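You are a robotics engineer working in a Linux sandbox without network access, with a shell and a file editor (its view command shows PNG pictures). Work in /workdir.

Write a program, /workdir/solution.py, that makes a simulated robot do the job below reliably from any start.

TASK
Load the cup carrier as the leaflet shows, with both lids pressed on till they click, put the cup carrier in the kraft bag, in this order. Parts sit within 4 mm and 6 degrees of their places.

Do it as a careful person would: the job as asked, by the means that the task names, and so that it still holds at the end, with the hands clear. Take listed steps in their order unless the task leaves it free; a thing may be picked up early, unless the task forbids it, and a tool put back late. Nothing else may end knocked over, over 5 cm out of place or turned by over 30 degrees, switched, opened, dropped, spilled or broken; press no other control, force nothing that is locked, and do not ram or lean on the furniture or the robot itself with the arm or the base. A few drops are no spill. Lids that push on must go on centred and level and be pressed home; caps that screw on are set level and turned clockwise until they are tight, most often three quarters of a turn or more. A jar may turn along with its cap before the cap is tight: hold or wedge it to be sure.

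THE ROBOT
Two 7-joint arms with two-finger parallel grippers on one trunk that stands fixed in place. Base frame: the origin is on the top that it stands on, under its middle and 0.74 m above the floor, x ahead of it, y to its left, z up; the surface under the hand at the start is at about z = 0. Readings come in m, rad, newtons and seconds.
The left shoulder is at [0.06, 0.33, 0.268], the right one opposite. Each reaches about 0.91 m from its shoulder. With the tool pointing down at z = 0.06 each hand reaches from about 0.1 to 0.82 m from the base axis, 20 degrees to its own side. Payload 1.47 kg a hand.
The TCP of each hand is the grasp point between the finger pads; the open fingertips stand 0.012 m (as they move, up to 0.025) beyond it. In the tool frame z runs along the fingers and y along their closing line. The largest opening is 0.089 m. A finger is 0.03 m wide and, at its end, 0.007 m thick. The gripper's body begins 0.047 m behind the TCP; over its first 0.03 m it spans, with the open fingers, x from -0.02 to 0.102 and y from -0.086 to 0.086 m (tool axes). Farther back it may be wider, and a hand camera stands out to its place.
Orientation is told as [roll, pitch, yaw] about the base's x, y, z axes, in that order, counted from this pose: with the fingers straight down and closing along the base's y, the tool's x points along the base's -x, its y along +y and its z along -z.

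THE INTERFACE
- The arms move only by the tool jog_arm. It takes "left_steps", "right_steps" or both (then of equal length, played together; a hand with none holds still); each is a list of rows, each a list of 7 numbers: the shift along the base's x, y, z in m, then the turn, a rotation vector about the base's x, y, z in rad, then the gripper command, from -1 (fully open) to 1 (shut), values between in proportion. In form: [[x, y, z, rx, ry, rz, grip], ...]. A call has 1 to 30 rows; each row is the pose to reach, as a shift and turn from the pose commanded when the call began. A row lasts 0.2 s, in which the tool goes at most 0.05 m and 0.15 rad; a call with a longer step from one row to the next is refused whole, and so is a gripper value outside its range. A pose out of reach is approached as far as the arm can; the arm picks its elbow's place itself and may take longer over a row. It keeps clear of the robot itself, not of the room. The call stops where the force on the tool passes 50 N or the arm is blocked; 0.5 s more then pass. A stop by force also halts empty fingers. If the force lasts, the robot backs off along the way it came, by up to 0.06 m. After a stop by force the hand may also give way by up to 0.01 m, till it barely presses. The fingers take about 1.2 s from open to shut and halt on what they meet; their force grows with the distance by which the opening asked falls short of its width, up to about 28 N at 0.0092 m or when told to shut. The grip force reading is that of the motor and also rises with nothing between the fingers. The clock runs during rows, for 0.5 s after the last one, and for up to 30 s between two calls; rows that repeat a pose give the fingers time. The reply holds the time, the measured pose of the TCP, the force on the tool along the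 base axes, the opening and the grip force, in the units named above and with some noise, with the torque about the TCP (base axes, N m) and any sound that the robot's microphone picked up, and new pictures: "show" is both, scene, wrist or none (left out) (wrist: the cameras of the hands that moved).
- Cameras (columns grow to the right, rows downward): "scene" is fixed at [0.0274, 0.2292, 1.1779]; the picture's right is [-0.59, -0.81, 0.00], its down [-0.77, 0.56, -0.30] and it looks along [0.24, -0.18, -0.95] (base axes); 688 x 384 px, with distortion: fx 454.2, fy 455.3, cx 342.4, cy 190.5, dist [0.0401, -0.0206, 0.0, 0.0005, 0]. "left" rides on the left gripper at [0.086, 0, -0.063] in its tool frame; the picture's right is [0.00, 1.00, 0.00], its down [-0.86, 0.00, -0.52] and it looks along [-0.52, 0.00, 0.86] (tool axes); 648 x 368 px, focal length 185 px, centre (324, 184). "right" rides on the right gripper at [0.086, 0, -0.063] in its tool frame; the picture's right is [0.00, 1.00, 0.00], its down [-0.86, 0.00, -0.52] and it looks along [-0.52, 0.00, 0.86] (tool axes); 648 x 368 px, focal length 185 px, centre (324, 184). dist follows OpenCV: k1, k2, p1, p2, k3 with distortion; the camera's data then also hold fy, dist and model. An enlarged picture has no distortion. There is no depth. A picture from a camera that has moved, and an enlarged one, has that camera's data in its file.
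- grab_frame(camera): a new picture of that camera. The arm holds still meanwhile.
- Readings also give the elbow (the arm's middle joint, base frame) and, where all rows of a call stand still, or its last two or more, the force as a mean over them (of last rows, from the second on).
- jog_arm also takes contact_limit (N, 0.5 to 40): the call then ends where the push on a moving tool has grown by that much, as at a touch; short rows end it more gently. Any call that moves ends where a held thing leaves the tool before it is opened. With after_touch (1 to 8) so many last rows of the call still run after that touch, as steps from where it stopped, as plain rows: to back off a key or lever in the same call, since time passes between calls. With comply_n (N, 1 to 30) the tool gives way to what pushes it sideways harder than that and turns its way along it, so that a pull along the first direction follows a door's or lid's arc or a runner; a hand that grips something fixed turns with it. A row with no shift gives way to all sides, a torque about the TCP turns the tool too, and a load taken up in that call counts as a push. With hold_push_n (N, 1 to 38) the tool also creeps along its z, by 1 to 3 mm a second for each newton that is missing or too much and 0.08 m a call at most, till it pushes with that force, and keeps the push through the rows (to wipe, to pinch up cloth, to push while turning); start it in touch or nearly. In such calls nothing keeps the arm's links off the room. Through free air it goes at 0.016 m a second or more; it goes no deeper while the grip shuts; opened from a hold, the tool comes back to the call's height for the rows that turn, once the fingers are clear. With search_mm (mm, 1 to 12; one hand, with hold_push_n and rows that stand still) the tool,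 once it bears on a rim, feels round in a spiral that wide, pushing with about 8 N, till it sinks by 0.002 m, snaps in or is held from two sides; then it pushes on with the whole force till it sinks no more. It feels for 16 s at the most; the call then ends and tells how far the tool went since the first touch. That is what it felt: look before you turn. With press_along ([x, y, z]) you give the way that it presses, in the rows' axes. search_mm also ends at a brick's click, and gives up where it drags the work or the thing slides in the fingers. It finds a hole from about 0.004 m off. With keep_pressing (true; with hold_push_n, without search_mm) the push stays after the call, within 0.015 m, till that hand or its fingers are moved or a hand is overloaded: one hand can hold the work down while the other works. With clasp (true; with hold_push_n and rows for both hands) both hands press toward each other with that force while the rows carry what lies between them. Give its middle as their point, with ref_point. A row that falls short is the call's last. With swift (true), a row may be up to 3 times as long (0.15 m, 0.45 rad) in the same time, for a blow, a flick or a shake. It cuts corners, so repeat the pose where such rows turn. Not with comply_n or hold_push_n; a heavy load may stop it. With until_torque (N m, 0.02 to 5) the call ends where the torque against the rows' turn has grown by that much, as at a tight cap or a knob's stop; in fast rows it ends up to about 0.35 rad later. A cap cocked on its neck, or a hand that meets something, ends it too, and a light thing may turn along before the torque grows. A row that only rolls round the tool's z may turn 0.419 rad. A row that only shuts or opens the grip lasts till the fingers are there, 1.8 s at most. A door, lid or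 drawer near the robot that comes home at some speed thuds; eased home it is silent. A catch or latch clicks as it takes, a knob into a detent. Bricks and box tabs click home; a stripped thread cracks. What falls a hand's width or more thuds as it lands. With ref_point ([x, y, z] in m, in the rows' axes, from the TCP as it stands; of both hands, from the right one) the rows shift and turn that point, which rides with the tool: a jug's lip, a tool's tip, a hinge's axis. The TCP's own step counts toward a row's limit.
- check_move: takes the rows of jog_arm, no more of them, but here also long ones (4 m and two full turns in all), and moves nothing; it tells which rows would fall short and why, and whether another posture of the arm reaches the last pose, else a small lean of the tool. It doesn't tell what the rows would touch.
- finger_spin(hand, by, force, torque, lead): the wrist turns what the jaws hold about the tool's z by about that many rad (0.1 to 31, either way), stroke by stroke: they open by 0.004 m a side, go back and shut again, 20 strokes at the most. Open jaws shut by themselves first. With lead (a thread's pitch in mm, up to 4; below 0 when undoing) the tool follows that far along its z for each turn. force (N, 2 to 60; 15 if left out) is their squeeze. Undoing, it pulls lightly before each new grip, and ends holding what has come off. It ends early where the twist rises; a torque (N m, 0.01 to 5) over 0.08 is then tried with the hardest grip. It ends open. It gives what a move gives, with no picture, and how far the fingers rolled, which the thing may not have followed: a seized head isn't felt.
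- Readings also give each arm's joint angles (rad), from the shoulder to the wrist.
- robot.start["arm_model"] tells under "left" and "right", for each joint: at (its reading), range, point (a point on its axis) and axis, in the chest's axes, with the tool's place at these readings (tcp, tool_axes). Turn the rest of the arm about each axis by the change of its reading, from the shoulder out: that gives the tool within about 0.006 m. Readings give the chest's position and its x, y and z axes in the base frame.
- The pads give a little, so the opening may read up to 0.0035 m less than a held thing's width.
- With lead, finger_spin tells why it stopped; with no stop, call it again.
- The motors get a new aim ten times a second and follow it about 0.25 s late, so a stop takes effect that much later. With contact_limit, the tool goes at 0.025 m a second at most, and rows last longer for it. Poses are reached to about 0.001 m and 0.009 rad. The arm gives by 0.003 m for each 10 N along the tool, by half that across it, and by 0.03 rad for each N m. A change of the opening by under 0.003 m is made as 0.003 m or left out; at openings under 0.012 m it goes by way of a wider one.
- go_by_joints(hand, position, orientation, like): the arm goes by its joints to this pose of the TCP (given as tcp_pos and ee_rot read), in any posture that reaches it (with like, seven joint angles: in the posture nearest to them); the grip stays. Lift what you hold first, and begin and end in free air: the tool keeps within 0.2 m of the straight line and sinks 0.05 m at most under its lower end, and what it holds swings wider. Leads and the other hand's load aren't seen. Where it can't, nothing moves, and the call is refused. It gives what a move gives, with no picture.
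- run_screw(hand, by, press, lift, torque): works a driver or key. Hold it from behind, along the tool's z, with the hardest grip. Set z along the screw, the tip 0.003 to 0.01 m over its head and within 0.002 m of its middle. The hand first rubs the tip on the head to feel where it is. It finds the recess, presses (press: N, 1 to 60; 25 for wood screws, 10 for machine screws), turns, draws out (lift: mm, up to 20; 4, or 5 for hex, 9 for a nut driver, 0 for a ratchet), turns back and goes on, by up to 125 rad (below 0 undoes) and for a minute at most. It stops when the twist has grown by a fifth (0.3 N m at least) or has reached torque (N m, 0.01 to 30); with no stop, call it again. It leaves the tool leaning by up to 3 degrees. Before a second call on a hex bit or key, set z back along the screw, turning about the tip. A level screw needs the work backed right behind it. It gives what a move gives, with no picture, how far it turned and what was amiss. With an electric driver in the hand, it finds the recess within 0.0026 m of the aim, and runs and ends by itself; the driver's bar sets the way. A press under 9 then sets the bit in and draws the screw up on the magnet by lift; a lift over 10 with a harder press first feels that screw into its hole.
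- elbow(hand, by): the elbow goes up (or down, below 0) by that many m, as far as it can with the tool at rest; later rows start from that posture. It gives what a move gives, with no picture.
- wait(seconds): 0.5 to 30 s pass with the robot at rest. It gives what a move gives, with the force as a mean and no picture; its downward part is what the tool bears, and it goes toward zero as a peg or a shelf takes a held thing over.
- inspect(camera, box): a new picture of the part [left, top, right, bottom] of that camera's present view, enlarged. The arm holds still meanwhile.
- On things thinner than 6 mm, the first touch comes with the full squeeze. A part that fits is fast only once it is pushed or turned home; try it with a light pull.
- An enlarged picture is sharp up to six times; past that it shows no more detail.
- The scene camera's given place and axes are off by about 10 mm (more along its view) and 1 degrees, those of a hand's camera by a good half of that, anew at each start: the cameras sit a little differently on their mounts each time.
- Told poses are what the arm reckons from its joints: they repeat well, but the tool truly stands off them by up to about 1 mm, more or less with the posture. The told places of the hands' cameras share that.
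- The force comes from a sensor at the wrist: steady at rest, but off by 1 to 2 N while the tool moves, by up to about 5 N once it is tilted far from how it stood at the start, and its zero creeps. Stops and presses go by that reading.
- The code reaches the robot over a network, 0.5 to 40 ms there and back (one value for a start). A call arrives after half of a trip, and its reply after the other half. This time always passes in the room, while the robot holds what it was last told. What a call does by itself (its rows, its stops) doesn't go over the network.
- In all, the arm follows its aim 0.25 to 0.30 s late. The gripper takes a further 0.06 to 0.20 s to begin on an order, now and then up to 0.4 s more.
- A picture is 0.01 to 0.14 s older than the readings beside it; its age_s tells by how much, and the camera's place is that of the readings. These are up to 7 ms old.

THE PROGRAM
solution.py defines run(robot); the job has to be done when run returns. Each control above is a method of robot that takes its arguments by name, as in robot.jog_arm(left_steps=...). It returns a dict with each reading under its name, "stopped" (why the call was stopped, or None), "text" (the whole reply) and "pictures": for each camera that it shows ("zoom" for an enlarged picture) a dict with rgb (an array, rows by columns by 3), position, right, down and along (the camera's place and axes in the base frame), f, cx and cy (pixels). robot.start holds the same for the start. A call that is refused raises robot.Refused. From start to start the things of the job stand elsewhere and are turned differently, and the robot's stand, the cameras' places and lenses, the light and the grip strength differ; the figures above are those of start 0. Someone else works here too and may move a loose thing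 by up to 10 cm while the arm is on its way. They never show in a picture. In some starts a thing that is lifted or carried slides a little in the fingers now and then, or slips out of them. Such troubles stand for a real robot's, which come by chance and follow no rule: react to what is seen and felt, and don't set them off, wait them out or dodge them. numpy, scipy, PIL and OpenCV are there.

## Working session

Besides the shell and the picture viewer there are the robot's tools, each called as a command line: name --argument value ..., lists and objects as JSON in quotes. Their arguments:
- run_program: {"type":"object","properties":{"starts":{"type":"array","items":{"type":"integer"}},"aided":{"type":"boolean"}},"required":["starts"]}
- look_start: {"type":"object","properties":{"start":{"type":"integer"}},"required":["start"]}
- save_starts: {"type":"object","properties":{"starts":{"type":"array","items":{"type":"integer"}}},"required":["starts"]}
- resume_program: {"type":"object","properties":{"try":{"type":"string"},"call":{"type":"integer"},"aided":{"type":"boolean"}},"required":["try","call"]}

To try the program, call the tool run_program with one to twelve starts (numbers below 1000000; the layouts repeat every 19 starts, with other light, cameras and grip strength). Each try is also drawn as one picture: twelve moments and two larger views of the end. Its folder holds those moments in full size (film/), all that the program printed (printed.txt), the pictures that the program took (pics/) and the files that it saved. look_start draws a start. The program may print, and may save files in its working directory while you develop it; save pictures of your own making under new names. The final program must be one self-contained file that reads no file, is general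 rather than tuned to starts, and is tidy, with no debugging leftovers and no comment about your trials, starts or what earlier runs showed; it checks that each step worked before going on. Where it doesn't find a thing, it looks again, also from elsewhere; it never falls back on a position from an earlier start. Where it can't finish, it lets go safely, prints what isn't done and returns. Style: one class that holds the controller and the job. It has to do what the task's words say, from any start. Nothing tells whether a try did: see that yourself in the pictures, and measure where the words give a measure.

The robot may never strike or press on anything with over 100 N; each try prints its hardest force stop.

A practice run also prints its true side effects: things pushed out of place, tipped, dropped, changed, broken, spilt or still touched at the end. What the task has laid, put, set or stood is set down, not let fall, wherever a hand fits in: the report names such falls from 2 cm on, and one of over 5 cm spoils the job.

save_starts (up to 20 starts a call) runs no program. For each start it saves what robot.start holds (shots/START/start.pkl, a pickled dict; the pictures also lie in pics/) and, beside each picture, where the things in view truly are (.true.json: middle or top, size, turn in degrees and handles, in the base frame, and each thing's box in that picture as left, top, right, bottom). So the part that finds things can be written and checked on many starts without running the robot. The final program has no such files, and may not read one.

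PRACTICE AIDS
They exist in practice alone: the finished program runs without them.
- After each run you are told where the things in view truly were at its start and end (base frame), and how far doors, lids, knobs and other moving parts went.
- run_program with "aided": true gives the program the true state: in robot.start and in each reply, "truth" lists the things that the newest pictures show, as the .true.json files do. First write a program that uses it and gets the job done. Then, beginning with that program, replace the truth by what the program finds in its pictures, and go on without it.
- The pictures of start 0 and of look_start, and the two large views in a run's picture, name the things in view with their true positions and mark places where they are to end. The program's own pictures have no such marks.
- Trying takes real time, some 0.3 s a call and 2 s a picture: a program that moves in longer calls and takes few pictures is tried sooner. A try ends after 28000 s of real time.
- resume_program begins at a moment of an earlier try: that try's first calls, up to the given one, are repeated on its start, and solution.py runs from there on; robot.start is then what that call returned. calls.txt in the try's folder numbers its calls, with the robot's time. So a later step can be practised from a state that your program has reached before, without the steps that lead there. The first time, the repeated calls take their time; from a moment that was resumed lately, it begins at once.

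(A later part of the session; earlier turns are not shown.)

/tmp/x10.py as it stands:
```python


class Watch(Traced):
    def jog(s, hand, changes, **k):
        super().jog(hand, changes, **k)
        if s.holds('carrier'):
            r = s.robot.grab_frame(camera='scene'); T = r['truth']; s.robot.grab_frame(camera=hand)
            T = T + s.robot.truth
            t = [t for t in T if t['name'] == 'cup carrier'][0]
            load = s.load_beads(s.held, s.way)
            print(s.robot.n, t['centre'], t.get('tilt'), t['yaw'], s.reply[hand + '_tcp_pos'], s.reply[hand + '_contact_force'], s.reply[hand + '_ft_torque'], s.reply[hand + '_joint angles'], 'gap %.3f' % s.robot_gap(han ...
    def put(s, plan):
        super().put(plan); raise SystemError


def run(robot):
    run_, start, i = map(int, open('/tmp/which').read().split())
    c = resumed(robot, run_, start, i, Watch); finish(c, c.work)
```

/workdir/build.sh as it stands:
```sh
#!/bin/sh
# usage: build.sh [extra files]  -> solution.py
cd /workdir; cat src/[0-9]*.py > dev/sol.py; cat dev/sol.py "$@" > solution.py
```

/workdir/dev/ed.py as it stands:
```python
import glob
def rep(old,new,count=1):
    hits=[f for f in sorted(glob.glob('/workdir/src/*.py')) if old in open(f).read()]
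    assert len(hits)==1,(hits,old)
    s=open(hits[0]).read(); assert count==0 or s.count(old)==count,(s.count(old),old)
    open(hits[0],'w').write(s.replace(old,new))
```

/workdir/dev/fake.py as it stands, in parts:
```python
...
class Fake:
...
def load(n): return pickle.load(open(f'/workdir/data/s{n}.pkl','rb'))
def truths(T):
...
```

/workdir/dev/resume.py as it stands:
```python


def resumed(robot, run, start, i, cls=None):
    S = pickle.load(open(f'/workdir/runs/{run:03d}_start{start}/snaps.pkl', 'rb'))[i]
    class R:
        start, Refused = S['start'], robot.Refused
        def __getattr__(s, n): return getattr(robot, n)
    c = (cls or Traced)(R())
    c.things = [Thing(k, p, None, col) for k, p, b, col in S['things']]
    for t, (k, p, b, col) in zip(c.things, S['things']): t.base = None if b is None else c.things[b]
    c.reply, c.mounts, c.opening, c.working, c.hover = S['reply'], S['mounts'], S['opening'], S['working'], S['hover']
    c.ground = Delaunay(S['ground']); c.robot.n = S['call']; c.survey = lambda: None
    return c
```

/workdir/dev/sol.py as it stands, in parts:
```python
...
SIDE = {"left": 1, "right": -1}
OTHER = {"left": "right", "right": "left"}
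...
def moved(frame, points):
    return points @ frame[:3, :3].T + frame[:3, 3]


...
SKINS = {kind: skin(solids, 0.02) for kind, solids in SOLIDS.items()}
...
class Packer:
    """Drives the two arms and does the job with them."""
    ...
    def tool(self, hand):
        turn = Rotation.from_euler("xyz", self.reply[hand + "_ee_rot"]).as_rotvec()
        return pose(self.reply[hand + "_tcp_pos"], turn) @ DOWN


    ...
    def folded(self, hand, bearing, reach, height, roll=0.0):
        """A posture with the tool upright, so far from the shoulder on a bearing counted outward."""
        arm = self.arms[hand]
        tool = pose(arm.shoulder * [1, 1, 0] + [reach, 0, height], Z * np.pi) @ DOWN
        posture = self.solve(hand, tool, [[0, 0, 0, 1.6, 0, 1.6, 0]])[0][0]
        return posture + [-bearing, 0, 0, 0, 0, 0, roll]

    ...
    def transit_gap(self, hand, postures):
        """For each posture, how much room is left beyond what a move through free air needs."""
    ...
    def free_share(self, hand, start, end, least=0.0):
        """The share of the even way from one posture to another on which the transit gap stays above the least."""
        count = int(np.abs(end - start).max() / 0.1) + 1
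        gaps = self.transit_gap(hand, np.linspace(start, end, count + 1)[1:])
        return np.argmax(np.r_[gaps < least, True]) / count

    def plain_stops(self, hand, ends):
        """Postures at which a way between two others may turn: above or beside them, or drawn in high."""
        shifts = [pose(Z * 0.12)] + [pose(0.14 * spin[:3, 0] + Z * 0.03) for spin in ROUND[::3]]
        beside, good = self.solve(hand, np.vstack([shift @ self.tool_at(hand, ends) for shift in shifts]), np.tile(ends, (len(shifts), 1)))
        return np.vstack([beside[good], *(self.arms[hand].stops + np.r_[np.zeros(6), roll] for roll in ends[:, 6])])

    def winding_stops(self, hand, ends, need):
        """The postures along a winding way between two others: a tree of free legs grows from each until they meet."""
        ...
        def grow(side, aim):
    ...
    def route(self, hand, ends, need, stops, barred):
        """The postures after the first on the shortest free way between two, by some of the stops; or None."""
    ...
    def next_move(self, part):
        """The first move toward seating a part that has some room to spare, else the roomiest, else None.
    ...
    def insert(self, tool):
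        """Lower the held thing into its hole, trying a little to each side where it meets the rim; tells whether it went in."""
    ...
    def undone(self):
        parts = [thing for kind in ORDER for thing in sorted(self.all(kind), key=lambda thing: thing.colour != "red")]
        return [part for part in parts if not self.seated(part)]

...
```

```bash
cd /workdir && cat dev/pl.py dev/par.sh; ls dev
```

```text
import sys,time; sys.path.insert(0,'dev')
from fake import *; from sol import *
def show(p):
    return p.thing.kind[:3]+' %s%.0f %.1f/%.1f'%(p.hand[0],np.degrees(lean(p.pick.tool@DOWN)),p.pick.margin,p.place.margin)
for n in map(int,sys.argv[1:]):
    t=time.time(); c=Packer(Fake(n)); c.things=truths(load(n)['truth']); o=[]
    c.ground = Delaunay(np.vstack([moved(thing.frame, SKINS[thing.kind])[:, :2] for thing in c.things if thing.kind != "leaflet"]))
    for _ in range(16):
        if not c.undone(): break
        x=c.undone()[0]; p=c.next_move(x)
        if not p: o.append(x.kind+' NONE'); break
        c.working=p.hand; p.thing.base=p.seat.base; p.thing.frame=p.place.tool@np.linalg.inv(p.way.tool)
        o.append(show(p) if p.seat.base else 'SHIFT %s %s'%(show(p),p.thing.frame[:2,3]))
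    print(n,' | '.join(o),round(time.time()-t),flush=True)
#!/bin/sh
export OMP_NUM_THREADS=1 OPENBLAS_NUM_THREADS=1
cd /workdir; python3 $1 0 1 2 3 4 5 6 7 8 9 > /tmp/a.txt 2>&1 &  python3 $1 10 11 12 13 14 15 16 17 18 > /tmp/b.txt 2>&1; wait; cat /tmp/a.txt /tmp/b.txt
b2.py
ba0.py
ba1.py
base.py
c1.py
d1.py
drop.py
e1.py
e2.py
e3.py
e4.py
e5.py
e6.py
ed.py
errs.py
fake.py
g1.py
grid.py
kin.py
leaf.py
lidexp.py
lidexp2.py
m1.py
m2.py
m3.py
mc.py
ovl.py
p1.py
par.sh
par2.sh
pics.py
pl.py
resume.py
s1.py
sheet.py
show.py
sol.py
tilts.py
tr.sh
trace.py
why.py
x5r.npy
```

```bash
cd /workdir && python - <<'E'
import sys; sys.path.insert(0,'dev')
from ed import rep
rep('''    def free_share(self, hand, start, end, least=0.0):
        """The share of the even way from one posture to another on which the transit gap stays above the least."""
        count = int(np.abs(end - start).max() / 0.1) + 1
        gaps = self.transit_gap(hand, np.linspace(start, end, count + 1)[1:])
        return np.argmax(np.r_[gaps < least, True]) / count
''','''    def free_share(self, hand, start, end, lack):
        """The share of the even way from one posture to another that is free.

        Its two ends may lack so much room, but from there on the room has to grow.
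        """
        count = int(np.abs(end - start).max() / 0.1) + 1
        steps = np.arange(1, count + 1)
        least = np.minimum(RAMP * np.array([steps, count - steps]) - np.c_[lack], 0).min(0)
        return np.argmax(np.r_[self.transit_gap(hand, np.linspace(start, end, count + 1)[1:]) < least, True]) / count
''')
rep('''    def winding_stops(self, hand, ends, need):''','''    def winding_stops(self, hand, ends, lack):''')
rep('''aim, need[side] * (len(path) == 1))''','''aim, (lack[side] * (len(path) == 1), 0))''')
rep('''    def route(self, hand, ends, need, stops, barred):''','''    def route(self, hand, ends, lack, stops, barred):''')
rep('''min(need[0] * (path[-2] == 0), need[1] * (path[-1] == 1))) < 1):''','''lack * [path[-2] == 0, path[-1] == 1]) < 1):''')
rep('''            need = np.minimum(self.transit_gap(hand, ends) - 0.003, 0)
            way = self.route(hand, ends, need, np.vstack([way[:-1], self.plain_stops(hand, ends)]), barred)
            if way is None:
                way = self.route(hand, ends, need, self.winding_stops(hand, ends, need), barred)
''','''            lack = np.maximum(0.004 - self.transit_gap(hand, ends), 0)
            way = self.route(hand, ends, lack, np.vstack([way[:-1], self.plain_stops(hand, ends)]), barred)
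            if way is None:
                way = self.route(hand, ends, lack, self.winding_stops(hand, ends, lack), barred)
''')
rep('''GIVE = 0.0006
''','''GIVE = 0.0006
RAMP = 0.002
''')
E
./build.sh dev/trace.py; cat > dev/rt.py <<'E'
import sys,time; sys.path.insert(0,'dev')
from fake import *; from sol import *; import sol
def test(c,hand,a,b,tag):
    ends=np.array([a,b]); g=c.transit_gap(hand,ends); lack=np.maximum(0.004-g,0); out=[]
    if g.min()>0: return []
    for ramp in (0,0.002,0.003):
        sol.RAMP=ramp; rrt=''
        way=c.route(hand,ends,lack,c.plain_stops(hand,ends),[])
        if way is None: way=c.route(hand,ends,lack,c.winding_stops(hand,ends,lack),[]); rrt='R'
        if way is None: out.append('NONE'); continue
        P=np.vstack([a,way]); G=np.concatenate([c.transit_gap(hand,np.linspace(p,q,int(np.abs(q-p).max()/0.05)+2)) for p,q in zip(P,P[1:])])
        out.append('%s%d %.0f'%(rrt,len(way),np.minimum(G,0).sum()*50))
    return ['%s (%.0f %.0f): %s'%(tag,*(g*1e3),', '.join(out))]
for n in map(int,sys.argv[1:]):
    t=time.time(); c=Packer(Fake(n)); c.things=truths(load(n)['truth']); o=[]; c.reply=dict(c.reply)
    c.ground = Delaunay(np.vstack([moved(thing.frame, SKINS[thing.kind])[:, :2] for thing in c.things if thing.kind != "leaflet"]))
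    park={h:c.folded(h,2.8,0.35,0.5) for h in SIDE}; at=dict(park)
    for _ in range(16):
        if not c.undone(): break
        x=c.undone()[0]; p=c.next_move(x)
        if not p: o.append(x.kind+' NONE'); break
        h=p.hand
        if h!=c.working:
            c.reply[h+'_joint angles']=park[h]; o+=test(c,c.working,at[c.working],park[c.working],'park'); at[c.working]=park[c.working]
        c.working=h; c.reply[OTHER[h]+'_joint angles']=park[OTHER[h]]; c.opening[h]=p.way.spread
        o+=test(c,h,at[h],p.pick.above,'to '+p.thing.kind)
        c.held,c.way=p.thing,p.way; c.opening[h]=p.way.width
        o+=test(c,h,p.pick.above,p.place.above,'with '+p.thing.kind); at[h]=p.place.above; c.held=None
        p.thing.base=p.seat.base; p.thing.frame=p.place.tool@np.linalg.inv(p.way.tool)
    print(n,' | '.join(o),round(time.time()-t),flush=True)
E
timeout 570 sh dev/par.sh dev/rt.py
```

```text
0 with napkin (19 -6): 1 -11, 2 -0, 2 -0 | with carrier (23 -1): 2 -0, 2 -0, 2 -0 18
1 with napkin (19 -6): 1 -1, 1 -1, 1 -1 | with carrier (23 -1): 2 -0, 2 -0, 2 -0 23
2 with napkin (19 -6): 2 -1, 2 -0, 2 -0 | with carrier (23 -1): 2 -0, 2 -0, 2 -0 43
3 with napkin (19 -6): 1 -0, 1 -0, 1 -0 | with carrier (23 -1): 2 -0, 2 -0, 2 -0 31
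4 with napkin (17 -6): 2 -0, 2 -0, 2 -0 | with carrier (23 -1): 2 -0, 2 -0, 2 -0 39
5 with napkin (19 -6): 1 -6, 2 -0, 2 -0 | with carrier (23 -1): 2 -0, 2 -0, 2 -0 20
6 with napkin (19 -6): 1 -3, 2 -0, 2 -0 | with carrier (23 -1): 2 -0, 2 -0, 2 -0 32
7 with napkin (19 -6): 1 -1, 1 -1, 1 -1 | with carrier (22 -1): 2 -0, 2 -0, 2 -0 17
8 with napkin (19 -6): 1 -2, 2 -1, 2 -1 | with carrier (19 -1): 2 -0, 2 -0, 2 -0 22
9 with napkin (19 -6): 1 -1, 1 -1, 1 -1 | with carrier (23 -1): 2 -0, 2 -0, 2 -0 17
10 with napkin (19 -6): 1 -1, 1 -1, 1 -1 | with carrier (23 -1): 2 -0, 2 -0, 2 -0 20
11 with napkin (19 -6): 1 -0, 1 -0, 1 -0 | with carrier (23 -1): 2 -0, 2 -0, 2 -0 14
12 with napkin (9 -6): 1 -3, 2 -1, 2 -1 | with carrier (23 -1): 2 -0, 2 -0, 2 -0 31
13 to napkin (58 -3): 1 -0, 1 -0, 1 -0 | with napkin (-1 19): 1 -0, 1 -0, 1 -0 | with napkin (19 -6): 1 -1, 1 -1, 1 -1 | with carrier (23 -1): 2 -0, 2 -0, 2 -0 146
14 with napkin (19 -6): 1 -1, 1 -1, 1 -1 | with carrier (23 -1): 2 -0, 2 -0, 2 -0 18
15 with napkin (19 -6): 1 -1, 1 -1, 1 -1 | with carrier (23 -1): 2 -0, 2 -0, 2 -0 19
16 with napkin (19 -6): 1 -0, 1 -0, 1 -0 | with carrier (21 -1): 2 -0, 2 -0, 2 -0 19
17 with napkin (19 -6): 1 -0, 1 -0, 1 -0 | with carrier (-20 23): 2 -1, 2 -1, 2 -1 | with carrier (23 -1): 2 -0, 2 -0, 2 -0 36
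18 with napkin (19 -6): 1 -2, 2 -1, 2 -1 | with carrier (23 -1): 2 -0, 2 -0, 2 -0 18
```

```bash
cd /workdir && python - <<'E'
import sys; sys.path.insert(0,'dev')
from ed import rep
rep('RAMP = 0.002\n','')
rep('RAMP * np.array','0.003 * np.array')
E
./build.sh dev/trace.py dev/resume.py /tmp/x10.py
```

```text
(no output)
```

resume_program --try "061_start150" --call 172 --aided true

```text
start 150: the program ran to its end; ended at 331 s after 46 calls; force stops 0; side effects: none; picture: runs/072_start150/film.png
truly, at the start (base frame, m): cup carrier middle [0.094, -0.202, 0.089], turned 3.0 degrees; black tea cup middle [0.269, -0.034, 0.058], turned -148.0 degrees; syrup vial middle [0.402, 0.242, 0.035], turned 128.0 degrees; green tea cup middle [0.203, 0.234, 0.058], turned 52.0 degrees; syrup vial middle [0.057, 0.137, 0.035], turned 116.0 degrees; paper-wrapped straw middle [0.375, 0.077, 0.08], turned -111.0 degrees; paper-wrapped straw middle [0.328, 0.094, 0.08], turned -111.0 degrees; napkin bundle middle [0.258, 0.121, 0.05], turned 159.0 degrees; sip lid middle [0.115, -0.001, 0.01], turned 41.0 degrees; sip lid middle [0.321, -0.267, 0.01], turned 32.0 degrees; kraft bag middle [0.259, -0.51, 0.075]; leaflet middle [0.54, 0.014, 0.133], turned -92.0 degrees
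truly, at the end (base frame, m): cup carrier middle [0.202, -0.159, 0.089], turned 135.0 degrees; black tea cup middle [0.269, -0.034, 0.058], turned -148.0 degrees; syrup vial middle [0.14, -0.151, 0.047], turned -127.0 degrees; green tea cup middle [0.203, 0.234, 0.058], turned 52.0 degrees; syrup vial middle [0.211, -0.22, 0.047], turned 131.0 degrees; paper-wrapped straw middle [0.375, 0.077, 0.08], turned -111.0 degrees; paper-wrapped straw middle [0.328, 0.094, 0.08], turned -111.0 degrees; napkin bundle middle [0.175, -0.185, 0.057], turned 135.0 degrees; sip lid middle [0.115, -0.001, 0.01], turned 41.0 degrees; sip lid middle [0.321, -0.267, 0.01], turned 32.0 degrees; kraft bag middle [0.258, -0.51, 0.075]; straw stand middle [0.304, 0.103, 0.02], turned 159.0 degrees
190 [0.093, -0.204, 0.094] 0 3.0 [0.0935, -0.218, 0.1789] [-0.4, 0.4, -0.9] [-0.06, -0.07, -0.01] [1.292, -1.323, 0.059, 2.993, 0.009, 1.616, -0.325] gap -0.004
193 [0.093, -0.203, 0.279] 0 3.0 [0.0939, -0.2178, 0.3632] [-0.7, 1.0, -2.5] [0.13, -0.1, -0.1] [1.274, -1.079, 0.038, 2.381, -0.019, 1.979, -0.34] gap -0.003
196 [0.232, -0.203, 0.309] 1 3.0 [0.2331, -0.2178, 0.3939] [-0.4, 0.2, -1.1] [-0.08, -0.04, 0.0] [1.279, -0.85, -0.272, 2.18, -0.297, 1.916, -0.597] gap 0.058
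199 [0.213, -0.18, 0.294] 1 69.0 [0.2271, -0.1849, 0.3784] [-0.3, 0.5, -0.8] [-0.09, -0.07, -0.02] [1.676, -1.011, -0.353, 2.281, -0.459, 1.859, -1.41] gap 0.056
202 [0.201, -0.16, 0.278] 0 135.0 [0.2112, -0.1494, 0.363] [0.3, 0.4, -1.3] [-0.03, 0.03, -0.02] [2.082, -1.234, -0.459, 2.353, -0.599, 1.855, -2.229] gap 0.110
208 [0.201, -0.16, 0.119] 0 135.0 [0.2112, -0.1495, 0.2039] [0.2, 0.3, -1.0] [-0.03, 0.03, -0.03] [1.955, -1.492, -0.731, 2.824, -0.867, 1.637, -2.204] gap 0.058
211 [0.201, -0.159, 0.089] 0 135.0 [0.2112, -0.1491, 0.1736] [0.2, 0.2, 0.7] [-0.04, 0.04, -0.03] [1.916, -1.518, -0.822, 2.896, -0.956, 1.592, -2.204] gap 0.059
214 [0.202, -0.159, 0.089] 0 135.0 [0.2112, -0.1492, 0.1735] [0.3, 0.2, 0.5] [-0.06, 0.08, -0.01] [1.909, -1.525, -0.82, 2.902, -0.96, 1.59, -2.206] gap 0.058
shifted carrier 218
Traceback (most recent call last):
  File "solution.py", line 1671, in advance
    elif not self.put(plan):
             ~~~~~~~~^^^^^^
  File "solution.py", line 1929, in put
    super().put(plan); raise SystemError
                       ^^^^^^^^^^^^^^^^^
SystemError
```

```bash
cd /workdir && ./build.sh dev/trace.py
```

```text
(no output)
```

run_program --starts '[158,159,160,161,162,163,164,165,166,167,168,169]' --aided true

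```text
start 158: the program ran to its end; ended at 661 s after 421 calls; force stops 0; side effects: none; picture: runs/073_start158/film.png
truly, at the start (base frame, m): cup carrier middle [0.322, -0.068, 0.089], turned 141.0 degrees; black tea cup middle [0.285, 0.233, 0.058], turned -123.0 degrees; syrup vial middle [0.179, 0.235, 0.035], turned 143.0 degrees; green tea cup middle [0.388, 0.15, 0.058], turned -106.0 degrees; syrup vial middle [0.328, 0.443, 0.035], turned -121.0 degrees; paper-wrapped straw middle [0.33, 0.335, 0.08], turned -90.0 degrees; paper-wrapped straw middle [0.28, 0.335, 0.08], turned -90.0 degrees; napkin bundle middle [0.205, 0.335, 0.05], turned 180.0 degrees; sip lid middle [0.032, 0.184, 0.01], turned -131.0 degrees; sip lid middle [0.401, 0.264, 0.01], turned -3.0 degrees; kraft bag middle [0.259, -0.31, 0.075]
truly, at the end (base frame, m): cup carrier middle [0.268, -0.31, 0.089], turned -90.0 degrees; black tea cup middle [0.252, -0.257, 0.07], turned 27.0 degrees; syrup vial middle [0.306, -0.261, 0.047], turned 7.0 degrees; green tea cup middle [0.25, -0.361, 0.07], turned -78.0 degrees; syrup vial middle [0.304, -0.36, 0.047], turned 148.0 degrees; paper-wrapped straw middle [0.303, -0.391, 0.087], turned 105.0 degrees; paper-wrapped straw middle [0.305, -0.23, 0.087], turned 149.0 degrees; napkin bundle middle [0.303, -0.309, 0.057], turned 89.0 degrees; sip lid middle [0.25, -0.361, 0.132], turned -71.0 degrees; sip lid middle [0.252, -0.257, 0.132], turned -19.0 degrees; kraft bag middle [0.255, -0.311, 0.071]
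shifted carrier 145

start 159: the program ran to its end; ended at 683 s after 467 calls; force stops 0; side effects: none; picture: runs/073_start159/film.png
truly, at the start (base frame, m): cup carrier middle [0.211, 0.048, 0.089], turned -129.0 degrees; black tea cup middle [0.367, 0.243, 0.058], turned 180.0 degrees; syrup vial middle [0.172, 0.553, 0.035], turned 86.0 degrees; green tea cup middle [0.335, 0.329, 0.058], turned 35.0 degrees; syrup vial middle [0.181, 0.488, 0.035], turned -119.0 degrees; paper-wrapped straw middle [0.384, 0.45, 0.08], turned -84.0 degrees; paper-wrapped straw middle [0.334, 0.445, 0.08], turned -84.0 degrees; napkin bundle middle [0.26, 0.437, 0.05], turned -174.0 degrees; sip lid middle [0.196, 0.258, 0.01], turned 57.0 degrees; sip lid middle [0.071, 0.512, 0.01], turned -144.0 degrees; kraft bag middle [0.259, -0.21, 0.075]
truly, at the end (base frame, m): cup carrier middle [0.27, -0.209, 0.089], turned -90.0 degrees; black tea cup middle [0.253, -0.158, 0.07], turned 0.0 degrees; syrup vial middle [0.307, -0.258, 0.047], turned 131.0 degrees; green tea cup middle [0.252, -0.261, 0.07], turned -99.0 degrees; syrup vial middle [0.306, -0.159, 0.047], turned -164.0 degrees; paper-wrapped straw middle [0.306, -0.288, 0.087], turned -60.0 degrees; paper-wrapped straw middle [0.305, -0.129, 0.087], turned -31.0 degrees; napkin bundle middle [0.306, -0.208, 0.057], turned 90.0 degrees; sip lid middle [0.253, -0.158, 0.132], turned -138.0 degrees; sip lid middle [0.252, -0.261, 0.132], turned 51.0 degrees; kraft bag middle [0.259, -0.21, 0.071]

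start 160: the program ran to its end; ended at 774 s after 538 calls; force stops 0; side effects: none; picture: runs/073_start160/film.png
truly, at the start (base frame, m): cup carrier middle [0.325, -0.205, 0.089], turned -54.0 degrees; black tea cup middle [0.21, 0.291, 0.058], turned 32.0 degrees; syrup vial middle [0.416, 0.217, 0.035], turned 80.0 degrees; green tea cup middle [0.306, -0.016, 0.058], turned 8.0 degrees; syrup vial middle [0.415, 0.124, 0.035], turned 33.0 degrees; paper-wrapped straw middle [0.272, 0.17, 0.08], turned -102.0 degrees; paper-wrapped straw middle [0.223, 0.181, 0.08], turned -102.0 degrees; napkin bundle middle [0.15, 0.197, 0.05], turned 168.0 degrees; sip lid middle [0.164, -0.001, 0.01], turned 160.0 degrees; sip lid middle [0.29, 0.079, 0.01], turned -62.0 degrees; kraft bag middle [0.259, -0.46, 0.075]
truly, at the end (base frame, m): cup carrier middle [0.269, -0.459, 0.089], turned -89.0 degrees; black tea cup middle [0.25, -0.407, 0.07], turned 169.0 degrees; syrup vial middle [0.305, -0.409, 0.047], turned -160.0 degrees; green tea cup middle [0.252, -0.51, 0.07], turned 129.0 degrees; syrup vial middle [0.306, -0.507, 0.047], turned 31.0 degrees; paper-wrapped straw middle [0.306, -0.538, 0.087], turned 166.0 degrees; paper-wrapped straw middle [0.303, -0.378, 0.087], turned -102.0 degrees; napkin bundle middle [0.307, -0.457, 0.057], turned -89.0 degrees; sip lid middle [0.252, -0.51, 0.132], turned 99.0 degrees; sip lid middle [0.25, -0.407, 0.132], turned -31.0 degrees; kraft bag middle [0.259, -0.46, 0.07]
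not in napkin 164
not in napkin 175
find again carrier 176
not in napkin 204
shifted napkin 216
find again napkin 220
find again napkin 253
shifted napkin 301

start 161: the program ran to its end; ended at 561 s after 389 calls; force stops 0; side effects: none; picture: runs/073_start161/film.png
truly, at the start (base frame, m): cup carrier middle [0.32, -0.163, 0.089], turned -18.0 degrees; black tea cup middle [0.13, 0.096, 0.058], turned 106.0 degrees; syrup vial middle [0.466, 0.288, 0.035], turned -145.0 degrees; green tea cup middle [0.272, 0.108, 0.058], turned 107.0 degrees; syrup vial middle [0.485, 0.233, 0.035], turned -135.0 degrees; paper-wrapped straw middle [0.317, 0.228, 0.08], turned -90.0 degrees; paper-wrapped straw middle [0.267, 0.228, 0.08], turned -90.0 degrees; napkin bundle middle [0.192, 0.228, 0.05], turned -180.0 degrees; sip lid middle [0.352, 0.336, 0.01], turned -130.0 degrees; sip lid middle [0.027, 0.226, 0.01], turned 107.0 degrees; kraft bag middle [0.259, -0.41, 0.075]
truly, at the end (base frame, m): cup carrier middle [0.27, -0.411, 0.089], turned -90.0 degrees; black tea cup middle [0.252, -0.358, 0.07], turned -135.0 degrees; syrup vial middle [0.307, -0.461, 0.047], turned 139.0 degrees; green tea cup middle [0.253, -0.464, 0.07], turned -14.0 degrees; syrup vial middle [0.306, -0.363, 0.047], turned -121.0 degrees; paper-wrapped straw middle [0.306, -0.492, 0.087], turned -180.0 degrees; paper-wrapped straw middle [0.306, -0.331, 0.087], turned -91.0 degrees; napkin bundle middle [0.308, -0.412, 0.057], turned -90.0 degrees; sip lid middle [0.253, -0.464, 0.132], turned 50.0 degrees; sip lid middle [0.252, -0.358, 0.132], turned 136.0 degrees; kraft bag middle [0.257, -0.41, 0.071]

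start 162: the program ran to its end; ended at 568 s after 392 calls; force stops 0; side effects: none; picture: runs/073_start162/film.png
truly, at the start (base frame, m): cup carrier middle [0.189, -0.148, 0.089], turned 74.0 degrees; black tea cup middle [0.345, -0.001, 0.058], turned 6.0 degrees; syrup vial middle [0.166, 0.313, 0.035], turned 154.0 degrees; green tea cup middle [0.413, 0.236, 0.058], turned 28.0 degrees; syrup vial middle [0.106, 0.05, 0.035], turned 164.0 degrees; paper-wrapped straw middle [0.293, 0.249, 0.08], turned -85.0 degrees; paper-wrapped straw middle [0.243, 0.245, 0.08], turned -85.0 degrees; napkin bundle middle [0.168, 0.238, 0.05], turned -175.0 degrees; sip lid middle [0.326, 0.11, 0.01], turned 15.0 degrees; sip lid middle [0.396, 0.383, 0.01], turned -28.0 degrees; kraft bag middle [0.259, -0.41, 0.075]; leaflet middle [0.607, 0.049, 0.133], turned -95.0 degrees
truly, at the end (base frame, m): cup carrier middle [0.267, -0.411, 0.089], turned -90.0 degrees; black tea cup middle [0.25, -0.359, 0.07], turned 52.0 degrees; syrup vial middle [0.304, -0.362, 0.047], turned 169.0 degrees; green tea cup middle [0.251, -0.464, 0.07], turned -136.0 degrees; syrup vial middle [0.304, -0.46, 0.047], turned 74.0 degrees; paper-wrapped straw middle [0.304, -0.331, 0.087], turned -90.0 degrees; paper-wrapped straw middle [0.304, -0.491, 0.087], turned 31.0 degrees; napkin bundle middle [0.305, -0.41, 0.057], turned -90.0 degrees; sip lid middle [0.25, -0.359, 0.132], turned 75.0 degrees; sip lid middle [0.251, -0.464, 0.132], turned -12.0 degrees; kraft bag middle [0.256, -0.41, 0.075]

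start 163: the program ran to its end; ended at 578 s after 396 calls; force stops 0; side effects: none; picture: runs/073_start163/film.png
truly, at the start (base frame, m): cup carrier middle [0.228, 0.077, 0.089], turned -47.0 degrees; black tea cup middle [0.245, 0.263, 0.058], turned 172.0 degrees; syrup vial middle [0.437, 0.378, 0.035], turned -9.0 degrees; green tea cup middle [0.373, 0.625, 0.058], turned -21.0 degrees; syrup vial middle [0.018, 0.601, 0.035], turned -83.0 degrees; paper-wrapped straw middle [0.35, 0.42, 0.08], turned -108.0 degrees; paper-wrapped straw middle [0.302, 0.435, 0.08], turned -108.0 degrees; napkin bundle middle [0.231, 0.458, 0.05], turned 162.0 degrees; sip lid middle [0.346, 0.337, 0.01], turned -175.0 degrees; sip lid middle [0.352, 0.246, 0.01], turned 175.0 degrees; kraft bag middle [0.259, -0.21, 0.075]
truly, at the end (base frame, m): cup carrier middle [0.268, -0.21, 0.089], turned -90.0 degrees; black tea cup middle [0.252, -0.157, 0.07], turned 156.0 degrees; syrup vial middle [0.305, -0.16, 0.047], turned 171.0 degrees; green tea cup middle [0.25, -0.262, 0.07], turned 117.0 degrees; syrup vial middle [0.305, -0.259, 0.047], turned 97.0 degrees; paper-wrapped straw middle [0.304, -0.129, 0.087], turned 150.0 degrees; paper-wrapped straw middle [0.305, -0.291, 0.087], turned -105.0 degrees; napkin bundle middle [0.305, -0.21, 0.057], turned 89.0 degrees; sip lid middle [0.252, -0.157, 0.132], turned 50.0 degrees; sip lid middle [0.25, -0.262, 0.132], turned 71.0 degrees; kraft bag middle [0.256, -0.208, 0.071]
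truly, parts that move: light switch rocker turns from -7 (shut) to 7 (open) degrees: 7 at the start, 7 to 7 on the way, 7 at the end

start 164: the program ran to its end; ended at 755 s after 484 calls; force stops 0; side effects: none; picture: runs/073_start164/film.png
truly, at the start (base frame, m): cup carrier middle [0.287, -0.255, 0.089], turned 128.0 degrees; black tea cup middle [0.278, -0.087, 0.058], turned -111.0 degrees; syrup vial middle [0.387, 0.254, 0.035], turned -139.0 degrees; green tea cup middle [-0.014, 0.202, 0.058], turned -95.0 degrees; syrup vial middle [0.31, 0.237, 0.035], turned -160.0 degrees; paper-wrapped straw middle [0.376, 0.142, 0.08], turned -75.0 degrees; paper-wrapped straw middle [0.328, 0.128, 0.08], turned -75.0 degrees; napkin bundle middle [0.255, 0.109, 0.05], turned -165.0 degrees; sip lid middle [0.089, -0.165, 0.01], turned -157.0 degrees; sip lid middle [0.119, 0.044, 0.01], turned -6.0 degrees; kraft bag middle [0.259, -0.51, 0.075]; leaflet middle [0.583, -0.11, 0.133], turned -77.0 degrees
truly, at the end (base frame, m): cup carrier middle [0.268, -0.51, 0.089], turned -91.0 degrees; black tea cup middle [0.253, -0.458, 0.07], turned -141.0 degrees; syrup vial middle [0.305, -0.559, 0.047], turned 145.0 degrees; green tea cup middle [0.251, -0.563, 0.07], turned -65.0 degrees; syrup vial middle [0.306, -0.461, 0.047], turned 50.0 degrees; paper-wrapped straw middle [0.306, -0.429, 0.087], turned -106.0 degrees; paper-wrapped straw middle [0.303, -0.59, 0.087], turned -136.0 degrees; napkin bundle middle [0.306, -0.51, 0.057], turned 89.0 degrees; sip lid middle [0.253, -0.458, 0.132], turned -39.0 degrees; sip lid middle [0.25, -0.563, 0.132], turned -6.0 degrees; kraft bag middle [0.256, -0.512, 0.071]
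find again vial 131
shifted carrier 208

start 165: the program ran to its end; ended at 812 s after 517 calls; force stops 0; side effects: none; picture: runs/073_start165/film.png
truly, at the start (base frame, m): cup carrier middle [0.264, 0.013, 0.089], turned -171.0 degrees; black tea cup middle [0.386, 0.186, 0.058], turned -62.0 degrees; syrup vial middle [0.12, 0.574, 0.035], turned 135.0 degrees; green tea cup middle [0.26, 0.252, 0.058], turned -32.0 degrees; syrup vial middle [0.381, 0.425, 0.035], turned 130.0 degrees; paper-wrapped straw middle [0.287, 0.444, 0.08], turned -69.0 degrees; paper-wrapped straw middle [0.241, 0.426, 0.08], turned -69.0 degrees; napkin bundle middle [0.17, 0.399, 0.05], turned -159.0 degrees; sip lid middle [0.061, 0.158, 0.01], turned 154.0 degrees; sip lid middle [0.233, 0.561, 0.01], turned -73.0 degrees; kraft bag middle [0.259, -0.21, 0.075]
truly, at the end (base frame, m): cup carrier middle [0.269, -0.211, 0.089], turned -89.0 degrees; black tea cup middle [0.25, -0.159, 0.07], turned -31.0 degrees; syrup vial middle [0.306, -0.26, 0.047], turned -26.0 degrees; green tea cup middle [0.252, -0.262, 0.07], turned -25.0 degrees; syrup vial middle [0.305, -0.161, 0.047], turned -159.0 degrees; paper-wrapped straw middle [0.305, -0.13, 0.087], turned 61.0 degrees; paper-wrapped straw middle [0.306, -0.291, 0.087], turned 91.0 degrees; napkin bundle middle [0.306, -0.211, 0.057], turned 91.0 degrees; sip lid middle [0.252, -0.262, 0.132], turned 6.0 degrees; sip lid middle [0.25, -0.159, 0.132], turned -165.0 degrees; kraft bag middle [0.254, -0.206, 0.071]
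shifted carrier 144
find again cup 236
shifted cup 300

start 166: the program ran to its end; ended at 631 s after 433 calls; force stops 0; side effects: none; picture: runs/073_start166/film.png
truly, at the start (base frame, m): cup carrier middle [0.147, -0.124, 0.089], turned -70.0 degrees; black tea cup middle [0.356, -0.148, 0.058], turned -57.0 degrees; syrup vial middle [0.409, 0.314, 0.035], turned 92.0 degrees; green tea cup middle [0.4, 0.098, 0.058], turned -91.0 degrees; syrup vial middle [0.158, 0.175, 0.035], turned 84.0 degrees; paper-wrapped straw middle [0.346, 0.248, 0.08], turned -88.0 degrees; paper-wrapped straw middle [0.296, 0.246, 0.08], turned -88.0 degrees; napkin bundle middle [0.221, 0.244, 0.05], turned -178.0 degrees; sip lid middle [0.24, 0.091, 0.01], turned -64.0 degrees; sip lid middle [0.242, 0.346, 0.01], turned -102.0 degrees; kraft bag middle [0.259, -0.41, 0.075]; leaflet middle [0.563, -0.078, 0.133], turned -92.0 degrees
truly, at the end (base frame, m): cup carrier middle [0.269, -0.41, 0.089], turned -90.0 degrees; black tea cup middle [0.253, -0.359, 0.07], turned -87.0 degrees; syrup vial middle [0.306, -0.46, 0.047], turned 32.0 degrees; green tea cup middle [0.253, -0.461, 0.07], turned -62.0 degrees; syrup vial middle [0.306, -0.36, 0.047], turned -157.0 degrees; paper-wrapped straw middle [0.305, -0.33, 0.087], turned 75.0 degrees; paper-wrapped straw middle [0.305, -0.49, 0.087], turned -150.0 degrees; napkin bundle middle [0.308, -0.41, 0.057], turned -90.0 degrees; sip lid middle [0.253, -0.461, 0.132], turned -155.0 degrees; sip lid middle [0.253, -0.359, 0.132], turned -133.0 degrees; kraft bag middle [0.257, -0.41, 0.071]
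find again carrier 347

start 167: the program ran to its end; ended at 546 s after 390 calls; force stops 0; side effects: none; picture: runs/073_start167/film.png
truly, at the start (base frame, m): cup carrier middle [0.263, 0.04, 0.089], turned 14.0 degrees; black tea cup middle [0.247, 0.243, 0.058], turned -111.0 degrees; syrup vial middle [0.198, 0.162, 0.035], turned -136.0 degrees; green tea cup middle [0.21, 0.573, 0.058], turned -101.0 degrees; syrup vial middle [0.283, 0.525, 0.035], turned 47.0 degrees; paper-wrapped straw middle [0.423, 0.398, 0.08], turned -84.0 degrees; paper-wrapped straw middle [0.373, 0.393, 0.08], turned -84.0 degrees; napkin bundle middle [0.299, 0.384, 0.05], turned -174.0 degrees; sip lid middle [0.409, 0.18, 0.01], turned -40.0 degrees; sip lid middle [0.131, 0.434, 0.01], turned 46.0 degrees; kraft bag middle [0.259, -0.21, 0.075]
truly, at the end (base frame, m): cup carrier middle [0.267, -0.21, 0.089], turned -90.0 degrees; black tea cup middle [0.251, -0.157, 0.07], turned 115.0 degrees; syrup vial middle [0.304, -0.16, 0.047], turned 14.0 degrees; green tea cup middle [0.252, -0.261, 0.07], turned 170.0 degrees; syrup vial middle [0.305, -0.259, 0.047], turned -73.0 degrees; paper-wrapped straw middle [0.304, -0.128, 0.087], turned 30.0 degrees; paper-wrapped straw middle [0.306, -0.288, 0.087], turned 90.0 degrees; napkin bundle middle [0.305, -0.209, 0.057], turned 90.0 degrees; sip lid middle [0.251, -0.157, 0.132], turned -175.0 degrees; sip lid middle [0.252, -0.261, 0.132], turned -118.0 degrees; kraft bag middle [0.256, -0.209, 0.075]
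truly, parts that move: light switch rocker turns from -7 (shut) to 7 (open) degrees: 7 at the start, 7 to 7 on the way, 7 at the end

start 168: the program ran to its end; ended at 567 s after 400 calls; force stops 0; side effects: none; picture: runs/073_start168/film.png
truly, at the start (base frame, m): cup carrier middle [0.228, 0.124, 0.089], turned -20.0 degrees; black tea cup middle [0.317, 0.302, 0.058], turned -23.0 degrees; syrup vial middle [0.169, 0.686, 0.035], turned 77.0 degrees; green tea cup middle [0.346, 0.522, 0.058], turned 14.0 degrees; syrup vial middle [0.338, 0.388, 0.035], turned -17.0 degrees; paper-wrapped straw middle [0.269, 0.51, 0.08], turned -89.0 degrees; paper-wrapped straw middle [0.219, 0.509, 0.08], turned -89.0 degrees; napkin bundle middle [0.144, 0.508, 0.05], turned -179.0 degrees; sip lid middle [0.213, 0.359, 0.01], turned -163.0 degrees; sip lid middle [-0.008, 0.576, 0.01], turned -157.0 degrees; kraft bag middle [0.259, -0.11, 0.075]
truly, at the end (base frame, m): cup carrier middle [0.269, -0.109, 0.089], turned -90.0 degrees; black tea cup middle [0.252, -0.056, 0.07], turned -68.0 degrees; syrup vial middle [0.306, -0.157, 0.047], turned -103.0 degrees; green tea cup middle [0.253, -0.161, 0.07], turned -121.0 degrees; syrup vial middle [0.305, -0.059, 0.047], turned -167.0 degrees; paper-wrapped straw middle [0.305, -0.028, 0.087], turned 30.0 degrees; paper-wrapped straw middle [0.306, -0.187, 0.087], turned -135.0 degrees; napkin bundle middle [0.304, -0.107, 0.057], turned 90.0 degrees; sip lid middle [0.253, -0.161, 0.132], turned 93.0 degrees; sip lid middle [0.252, -0.056, 0.132], turned -8.0 degrees; kraft bag middle [0.257, -0.109, 0.071]
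truly, parts that move: light switch rocker turns from -7 (shut) to 7 (open) degrees: 7 at the start, 7 to 7 on the way, 7 at the end

start 169: the program ran to its end; ended at 770 s after 526 calls; force stops 0; side effects: none; picture: runs/073_start169/film.png
truly, at the start (base frame, m): cup carrier middle [0.094, -0.202, 0.089], turned 3.0 degrees; black tea cup middle [0.269, -0.034, 0.058], turned -148.0 degrees; syrup vial middle [0.402, 0.242, 0.035], turned 128.0 degrees; green tea cup middle [0.203, 0.234, 0.058], turned 52.0 degrees; syrup vial middle [0.057, 0.137, 0.035], turned 116.0 degrees; paper-wrapped straw middle [0.375, 0.077, 0.08], turned -111.0 degrees; paper-wrapped straw middle [0.328, 0.094, 0.08], turned -111.0 degrees; napkin bundle middle [0.258, 0.121, 0.05], turned 159.0 degrees; sip lid middle [0.115, -0.001, 0.01], turned 41.0 degrees; sip lid middle [0.321, -0.267, 0.01], turned 32.0 degrees; kraft bag middle [0.259, -0.51, 0.075]; leaflet middle [0.54, 0.014, 0.133], turned -92.0 degrees
truly, at the end (base frame, m): cup carrier middle [0.267, -0.51, 0.089], turned -90.0 degrees; black tea cup middle [0.251, -0.46, 0.07], turned 169.0 degrees; syrup vial middle [0.304, -0.462, 0.047], turned -143.0 degrees; green tea cup middle [0.251, -0.562, 0.07], turned -59.0 degrees; syrup vial middle [0.305, -0.559, 0.047], turned 71.0 degrees; paper-wrapped straw middle [0.304, -0.431, 0.087], turned 47.0 degrees; paper-wrapped straw middle [0.304, -0.589, 0.087], turned 8.0 degrees; napkin bundle middle [0.304, -0.509, 0.057], turned -90.0 degrees; sip lid middle [0.25, -0.46, 0.132], turned 104.0 degrees; sip lid middle [0.251, -0.562, 0.132], turned -59.0 degrees; kraft bag middle [0.257, -0.509, 0.075]
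find again lid 156
shifted carrier 242
find again carrier 429
find again carrier 464
```

```bash
cd /workdir && ls runs/073_start160 | head -20; sed -n '/TAKE napkin/,/TAKE cup/p' runs/073_start160/trace.txt | cut -c1-210
```

```text
calls.txt
film
film.png
fits.pkl
pics
printed.txt
snaps.pkl
solution.py
trace.txt
 146   215 TAKE napkin left lean 34 margins 0.54 0.42 [149.2 196.4   4.6] -> carrier
 151   222    fit#46 zoom napkin q 0.61 n 22 d [ 1.3  1.6 -0.1] [ 0. -0. -0.] err [ 0.3  2.8 -0.5] tilt 0.1/0
 155   226    fit#49 zoom napkin q 0.58 n 22 d [-1.1 -3.7 -0.7] [-5.2  1.1 -0. ] err [-0.3 -0.8 -1.2] tilt 5.4/0
 158   233 PUT napkin carrier width 0.0464
 163   241    fit#54 zoom carrier q 0.69 n 276 d [ 0.   0.2 -0.9] [-0.   0.   0.1] err [-1.2 -0.3 -1.4] tilt 0.0/0
 164   241    fit#55 HELD napkin q 0.74 d [-4.4  0.   6.5] [ 0.  -5.7 -0. ] err [ 2.5  2.5 -8.7] tilt 11.2/1
 164   241   NOT IN [ 366.6 -175.4  183.2] lean 11.2
 164   241   MISSING []
 165   242   snap#3 advance napkin
 165   242 PUT napkin carrier width 0.0464
 170   246    fit#60 zoom carrier q 0.63 n 201 d [ 0.1  0.2 -0.7] [-0.  -0.  -0.1] err [-1.3 -0.5 -1.2] tilt 0.0/0
 171   246    fit#61 HELD napkin q 0.70 d [0.7 0.  0.1] [ 0.  -0.1 -0. ] err [ 0.6  1.  -8.4] tilt 0.2/11
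 174   250    jog_arm stopped in row 6 (left hand): the force on the tool changed by as much as was asked; the commanded pose now li [] [ 361.4 -178.4  150.4] [0.0, 1.4, 0.9] 0.0464
 175   251    jog_arm stopped in row 2 (left hand): the force on the tool changed by as much as was asked; the commanded pose now li [] [ 361.7 -178.4  150.3] [-0.1, 1.1, 0.7] 0.0464
 175   251   NOT IN [ 353.4 -184.2   40.2] lean 0.3
 175   251   MISSING ['carrier']
 176   253 FIND AGAIN carrier
 198   276   found True [-1.6 -1.  -0. ] err [ 0.1  0.6 -0.5] tilt 0.0/0 [([0.322, -0.207, 0.089], 0)]
 198   276   snap#4 advance napkin
 198   276 PUT napkin None width 0.0464
 199   276   REFUSED go_by_joints it found no way there; nothing moved
 204   288    fit#62 HELD napkin q 0.60 d [-4.3  0.   1.6] [  0.  -14.9  -0. ] err [ 7.6 -8.2 -5. ] tilt 14.8/9
 204   288   NOT IN [415.7 143.6 188.5] lean 14.8
 204   288   MISSING []
 205   289   snap#5 advance napkin
 205   289 PUT napkin None width 0.0464
 209   293    fit#63 HELD napkin q 0.72 d [-3.3 -0.   3.2] [-0.  -0.4  0. ] err [  2.6  -9.1 -12.1] tilt 0.3/24
 216   301    fit#66 zoom napkin q 0.44 n 22 d [-0.6 -0.6  0.1] [-0.  0.  0.] err [-12.3  28.9  38.1] tilt 0.0/90
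 216   301   done [397.7 152.9  -0. ] lean 0.0
 216   301   snap#6 advance napkin
 216   301 TAKE napkin left lean 17 margins 1.00 0.23 [397.7 152.9  -0. ] -> carrier
 220   309    fit#70 wide napkin q 0.18 n 67 d [ 4.7 -1.8 -0. ] [-0.  -0.  -0.2] err [-7.6 27.1 38. ] tilt 0.0/90
 220   309   MISSING ['napkin']
 220   309 FIND AGAIN napkin
 240   325   snap#7 search napkin
 240   325   search 0.64 (array([397.4, 166.5,   7. ]), '90') 8s
 240   325   found True [-0.3 13.5  7. ] err [-1.1 -1.1 -0. ] tilt 90.0/90 [([0.41, 0.124, 0.007], 90)]
 240   325   snap#8 advance napkin
 240   325 TAKE napkin left lean 52 margins 1.00 0.85 [397.4 166.5   7. ] -> carrier
 245   350    fit#74 zoom napkin q 0.82 n 45 d [-0.6  0.2 -1.9] [-0.  -0.  -0.2] err [-0.1 -1.5 -1.9] tilt 90.0/90
 249   353    fit#78 zoom napkin q 0.87 n 45 d [ 0.1 -0.4 -1.7] [-0.  0.  0.] err [-0.1 -1.1 -1.7] tilt 90.0/90
 252   361 PUT napkin carrier width 0.0464
 253   365    go_by_joints stopped (left hand): the held thing left the tool; the commanded pose is now the measured one ['heard: thud'] [ 404.  -117.8  299.7] [0.8, -0.2, 0.7] 0.0384
 253   365   MISSING ['napkin']
 253   365 FIND AGAIN napkin
 277   394   snap#9 search napkin
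 277   394   search 0.70 (array([ 484.2, -143.9,    6. ]), '90') 9s
 277   394   found True [ 87.6 -24.3   6. ] err [-0.9  1.5 -0.8] tilt 89.8/90 [([0.451, -0.116, 0.007], 90)]
 277   394   snap#10 advance napkin
 277   394 TAKE napkin right lean 14 margins 0.41 0.51 [ 484.2 -143.9    6. ] -> None
 282   424    fit#81 zoom napkin q 0.90 n 65 d [ 0.3 -0.2 -1.1] [0.  0.  0.3] err [ 0.5  0.6 -1.9] tilt 89.8/90
 286   427    fit#84 zoom napkin q 0.86 n 65 d [ 0.8 -0.7 -1.4] [-0.  -0.  -0.3] err [ 1.7 -0.3 -2.2] tilt 89.8/90
 289   434 PUT napkin None width 0.0464
 294   439    fit#85 HELD napkin q 0.78 d [-1.2 -0.1 -0.1] [-0.   0.4 -0. ] err [-0.6  2.2  0.4] tilt 0.4/0
 296   444    jog_arm stopped in row 7 (right hand): the force on the tool changed by as much as was asked; the commanded pose now l [] [405.8 140.1  46.3] [-0.1, 0.7, -0.2] 0.0464
 301   448    fit#87 zoom napkin q 0.84 n 43 d [-0.1  0.3 -1.4] [ 0.   0.  -0.3] err [ 0.4  2.4 -1.4] tilt 0.0/0
 301   448   done [400.5 160.1  -0. ] lean 0.0
 301   448   snap#11 advance napkin
 301   448 TAKE napkin right lean 17 margins 1.00 0.23 [400.5 160.1  -0. ] -> carrier
 306   454    fit#93 zoom napkin q 0.80 n 67 d [ 0.6 -0.8 -2.9] [-0.   0.   0.2] err [-1.1 -0.2 -2.9] tilt 0.0/0
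 310   458    fit#99 zoom napkin q 0.78 n 67 d [ 0.5 -1.1 -1.4] [-0.   0.   0.4] err [-0.6 -0.7 -1.4] tilt 0.0/0
 313   465 PUT napkin carrier width 0.0464
 317   468    fit#104 zoom carrier q 0.76 n 261 d [0.3 0.1 0.1] [-0.  0. -0.] err [ 0.6  2.  -0.4] tilt 0.0/0
 318   468    fit#105 HELD napkin q 0.71 d [ 0.1 -0.1 -0.1] [ 0.  -0.2 -0. ] err [ 0.3  0.3 -0.2] tilt 0.3/1
 321   474    jog_arm stopped in row 10 (right hand): the force on the tool changed by as much as was asked; the commanded pose now  [] [ 352.6 -183.4  114.6] [-0.4, 0.3, 0.5] 0.0464
 326   478    fit#110 zoom napkin q 0.73 n 41 d [ 0.   1.8 -1. ] [0.1 0.4 0.3] err [-0.8  1.8 -1. ] tilt 0.4/0
 326   478   done [-1.7 36.8 11. ] lean 0.4
 326   478   snap#12 advance cup
 326   478 TAKE cup right lean 9 margins 0.43 1.00 [210.3 290.    0. ] -> carrier
```

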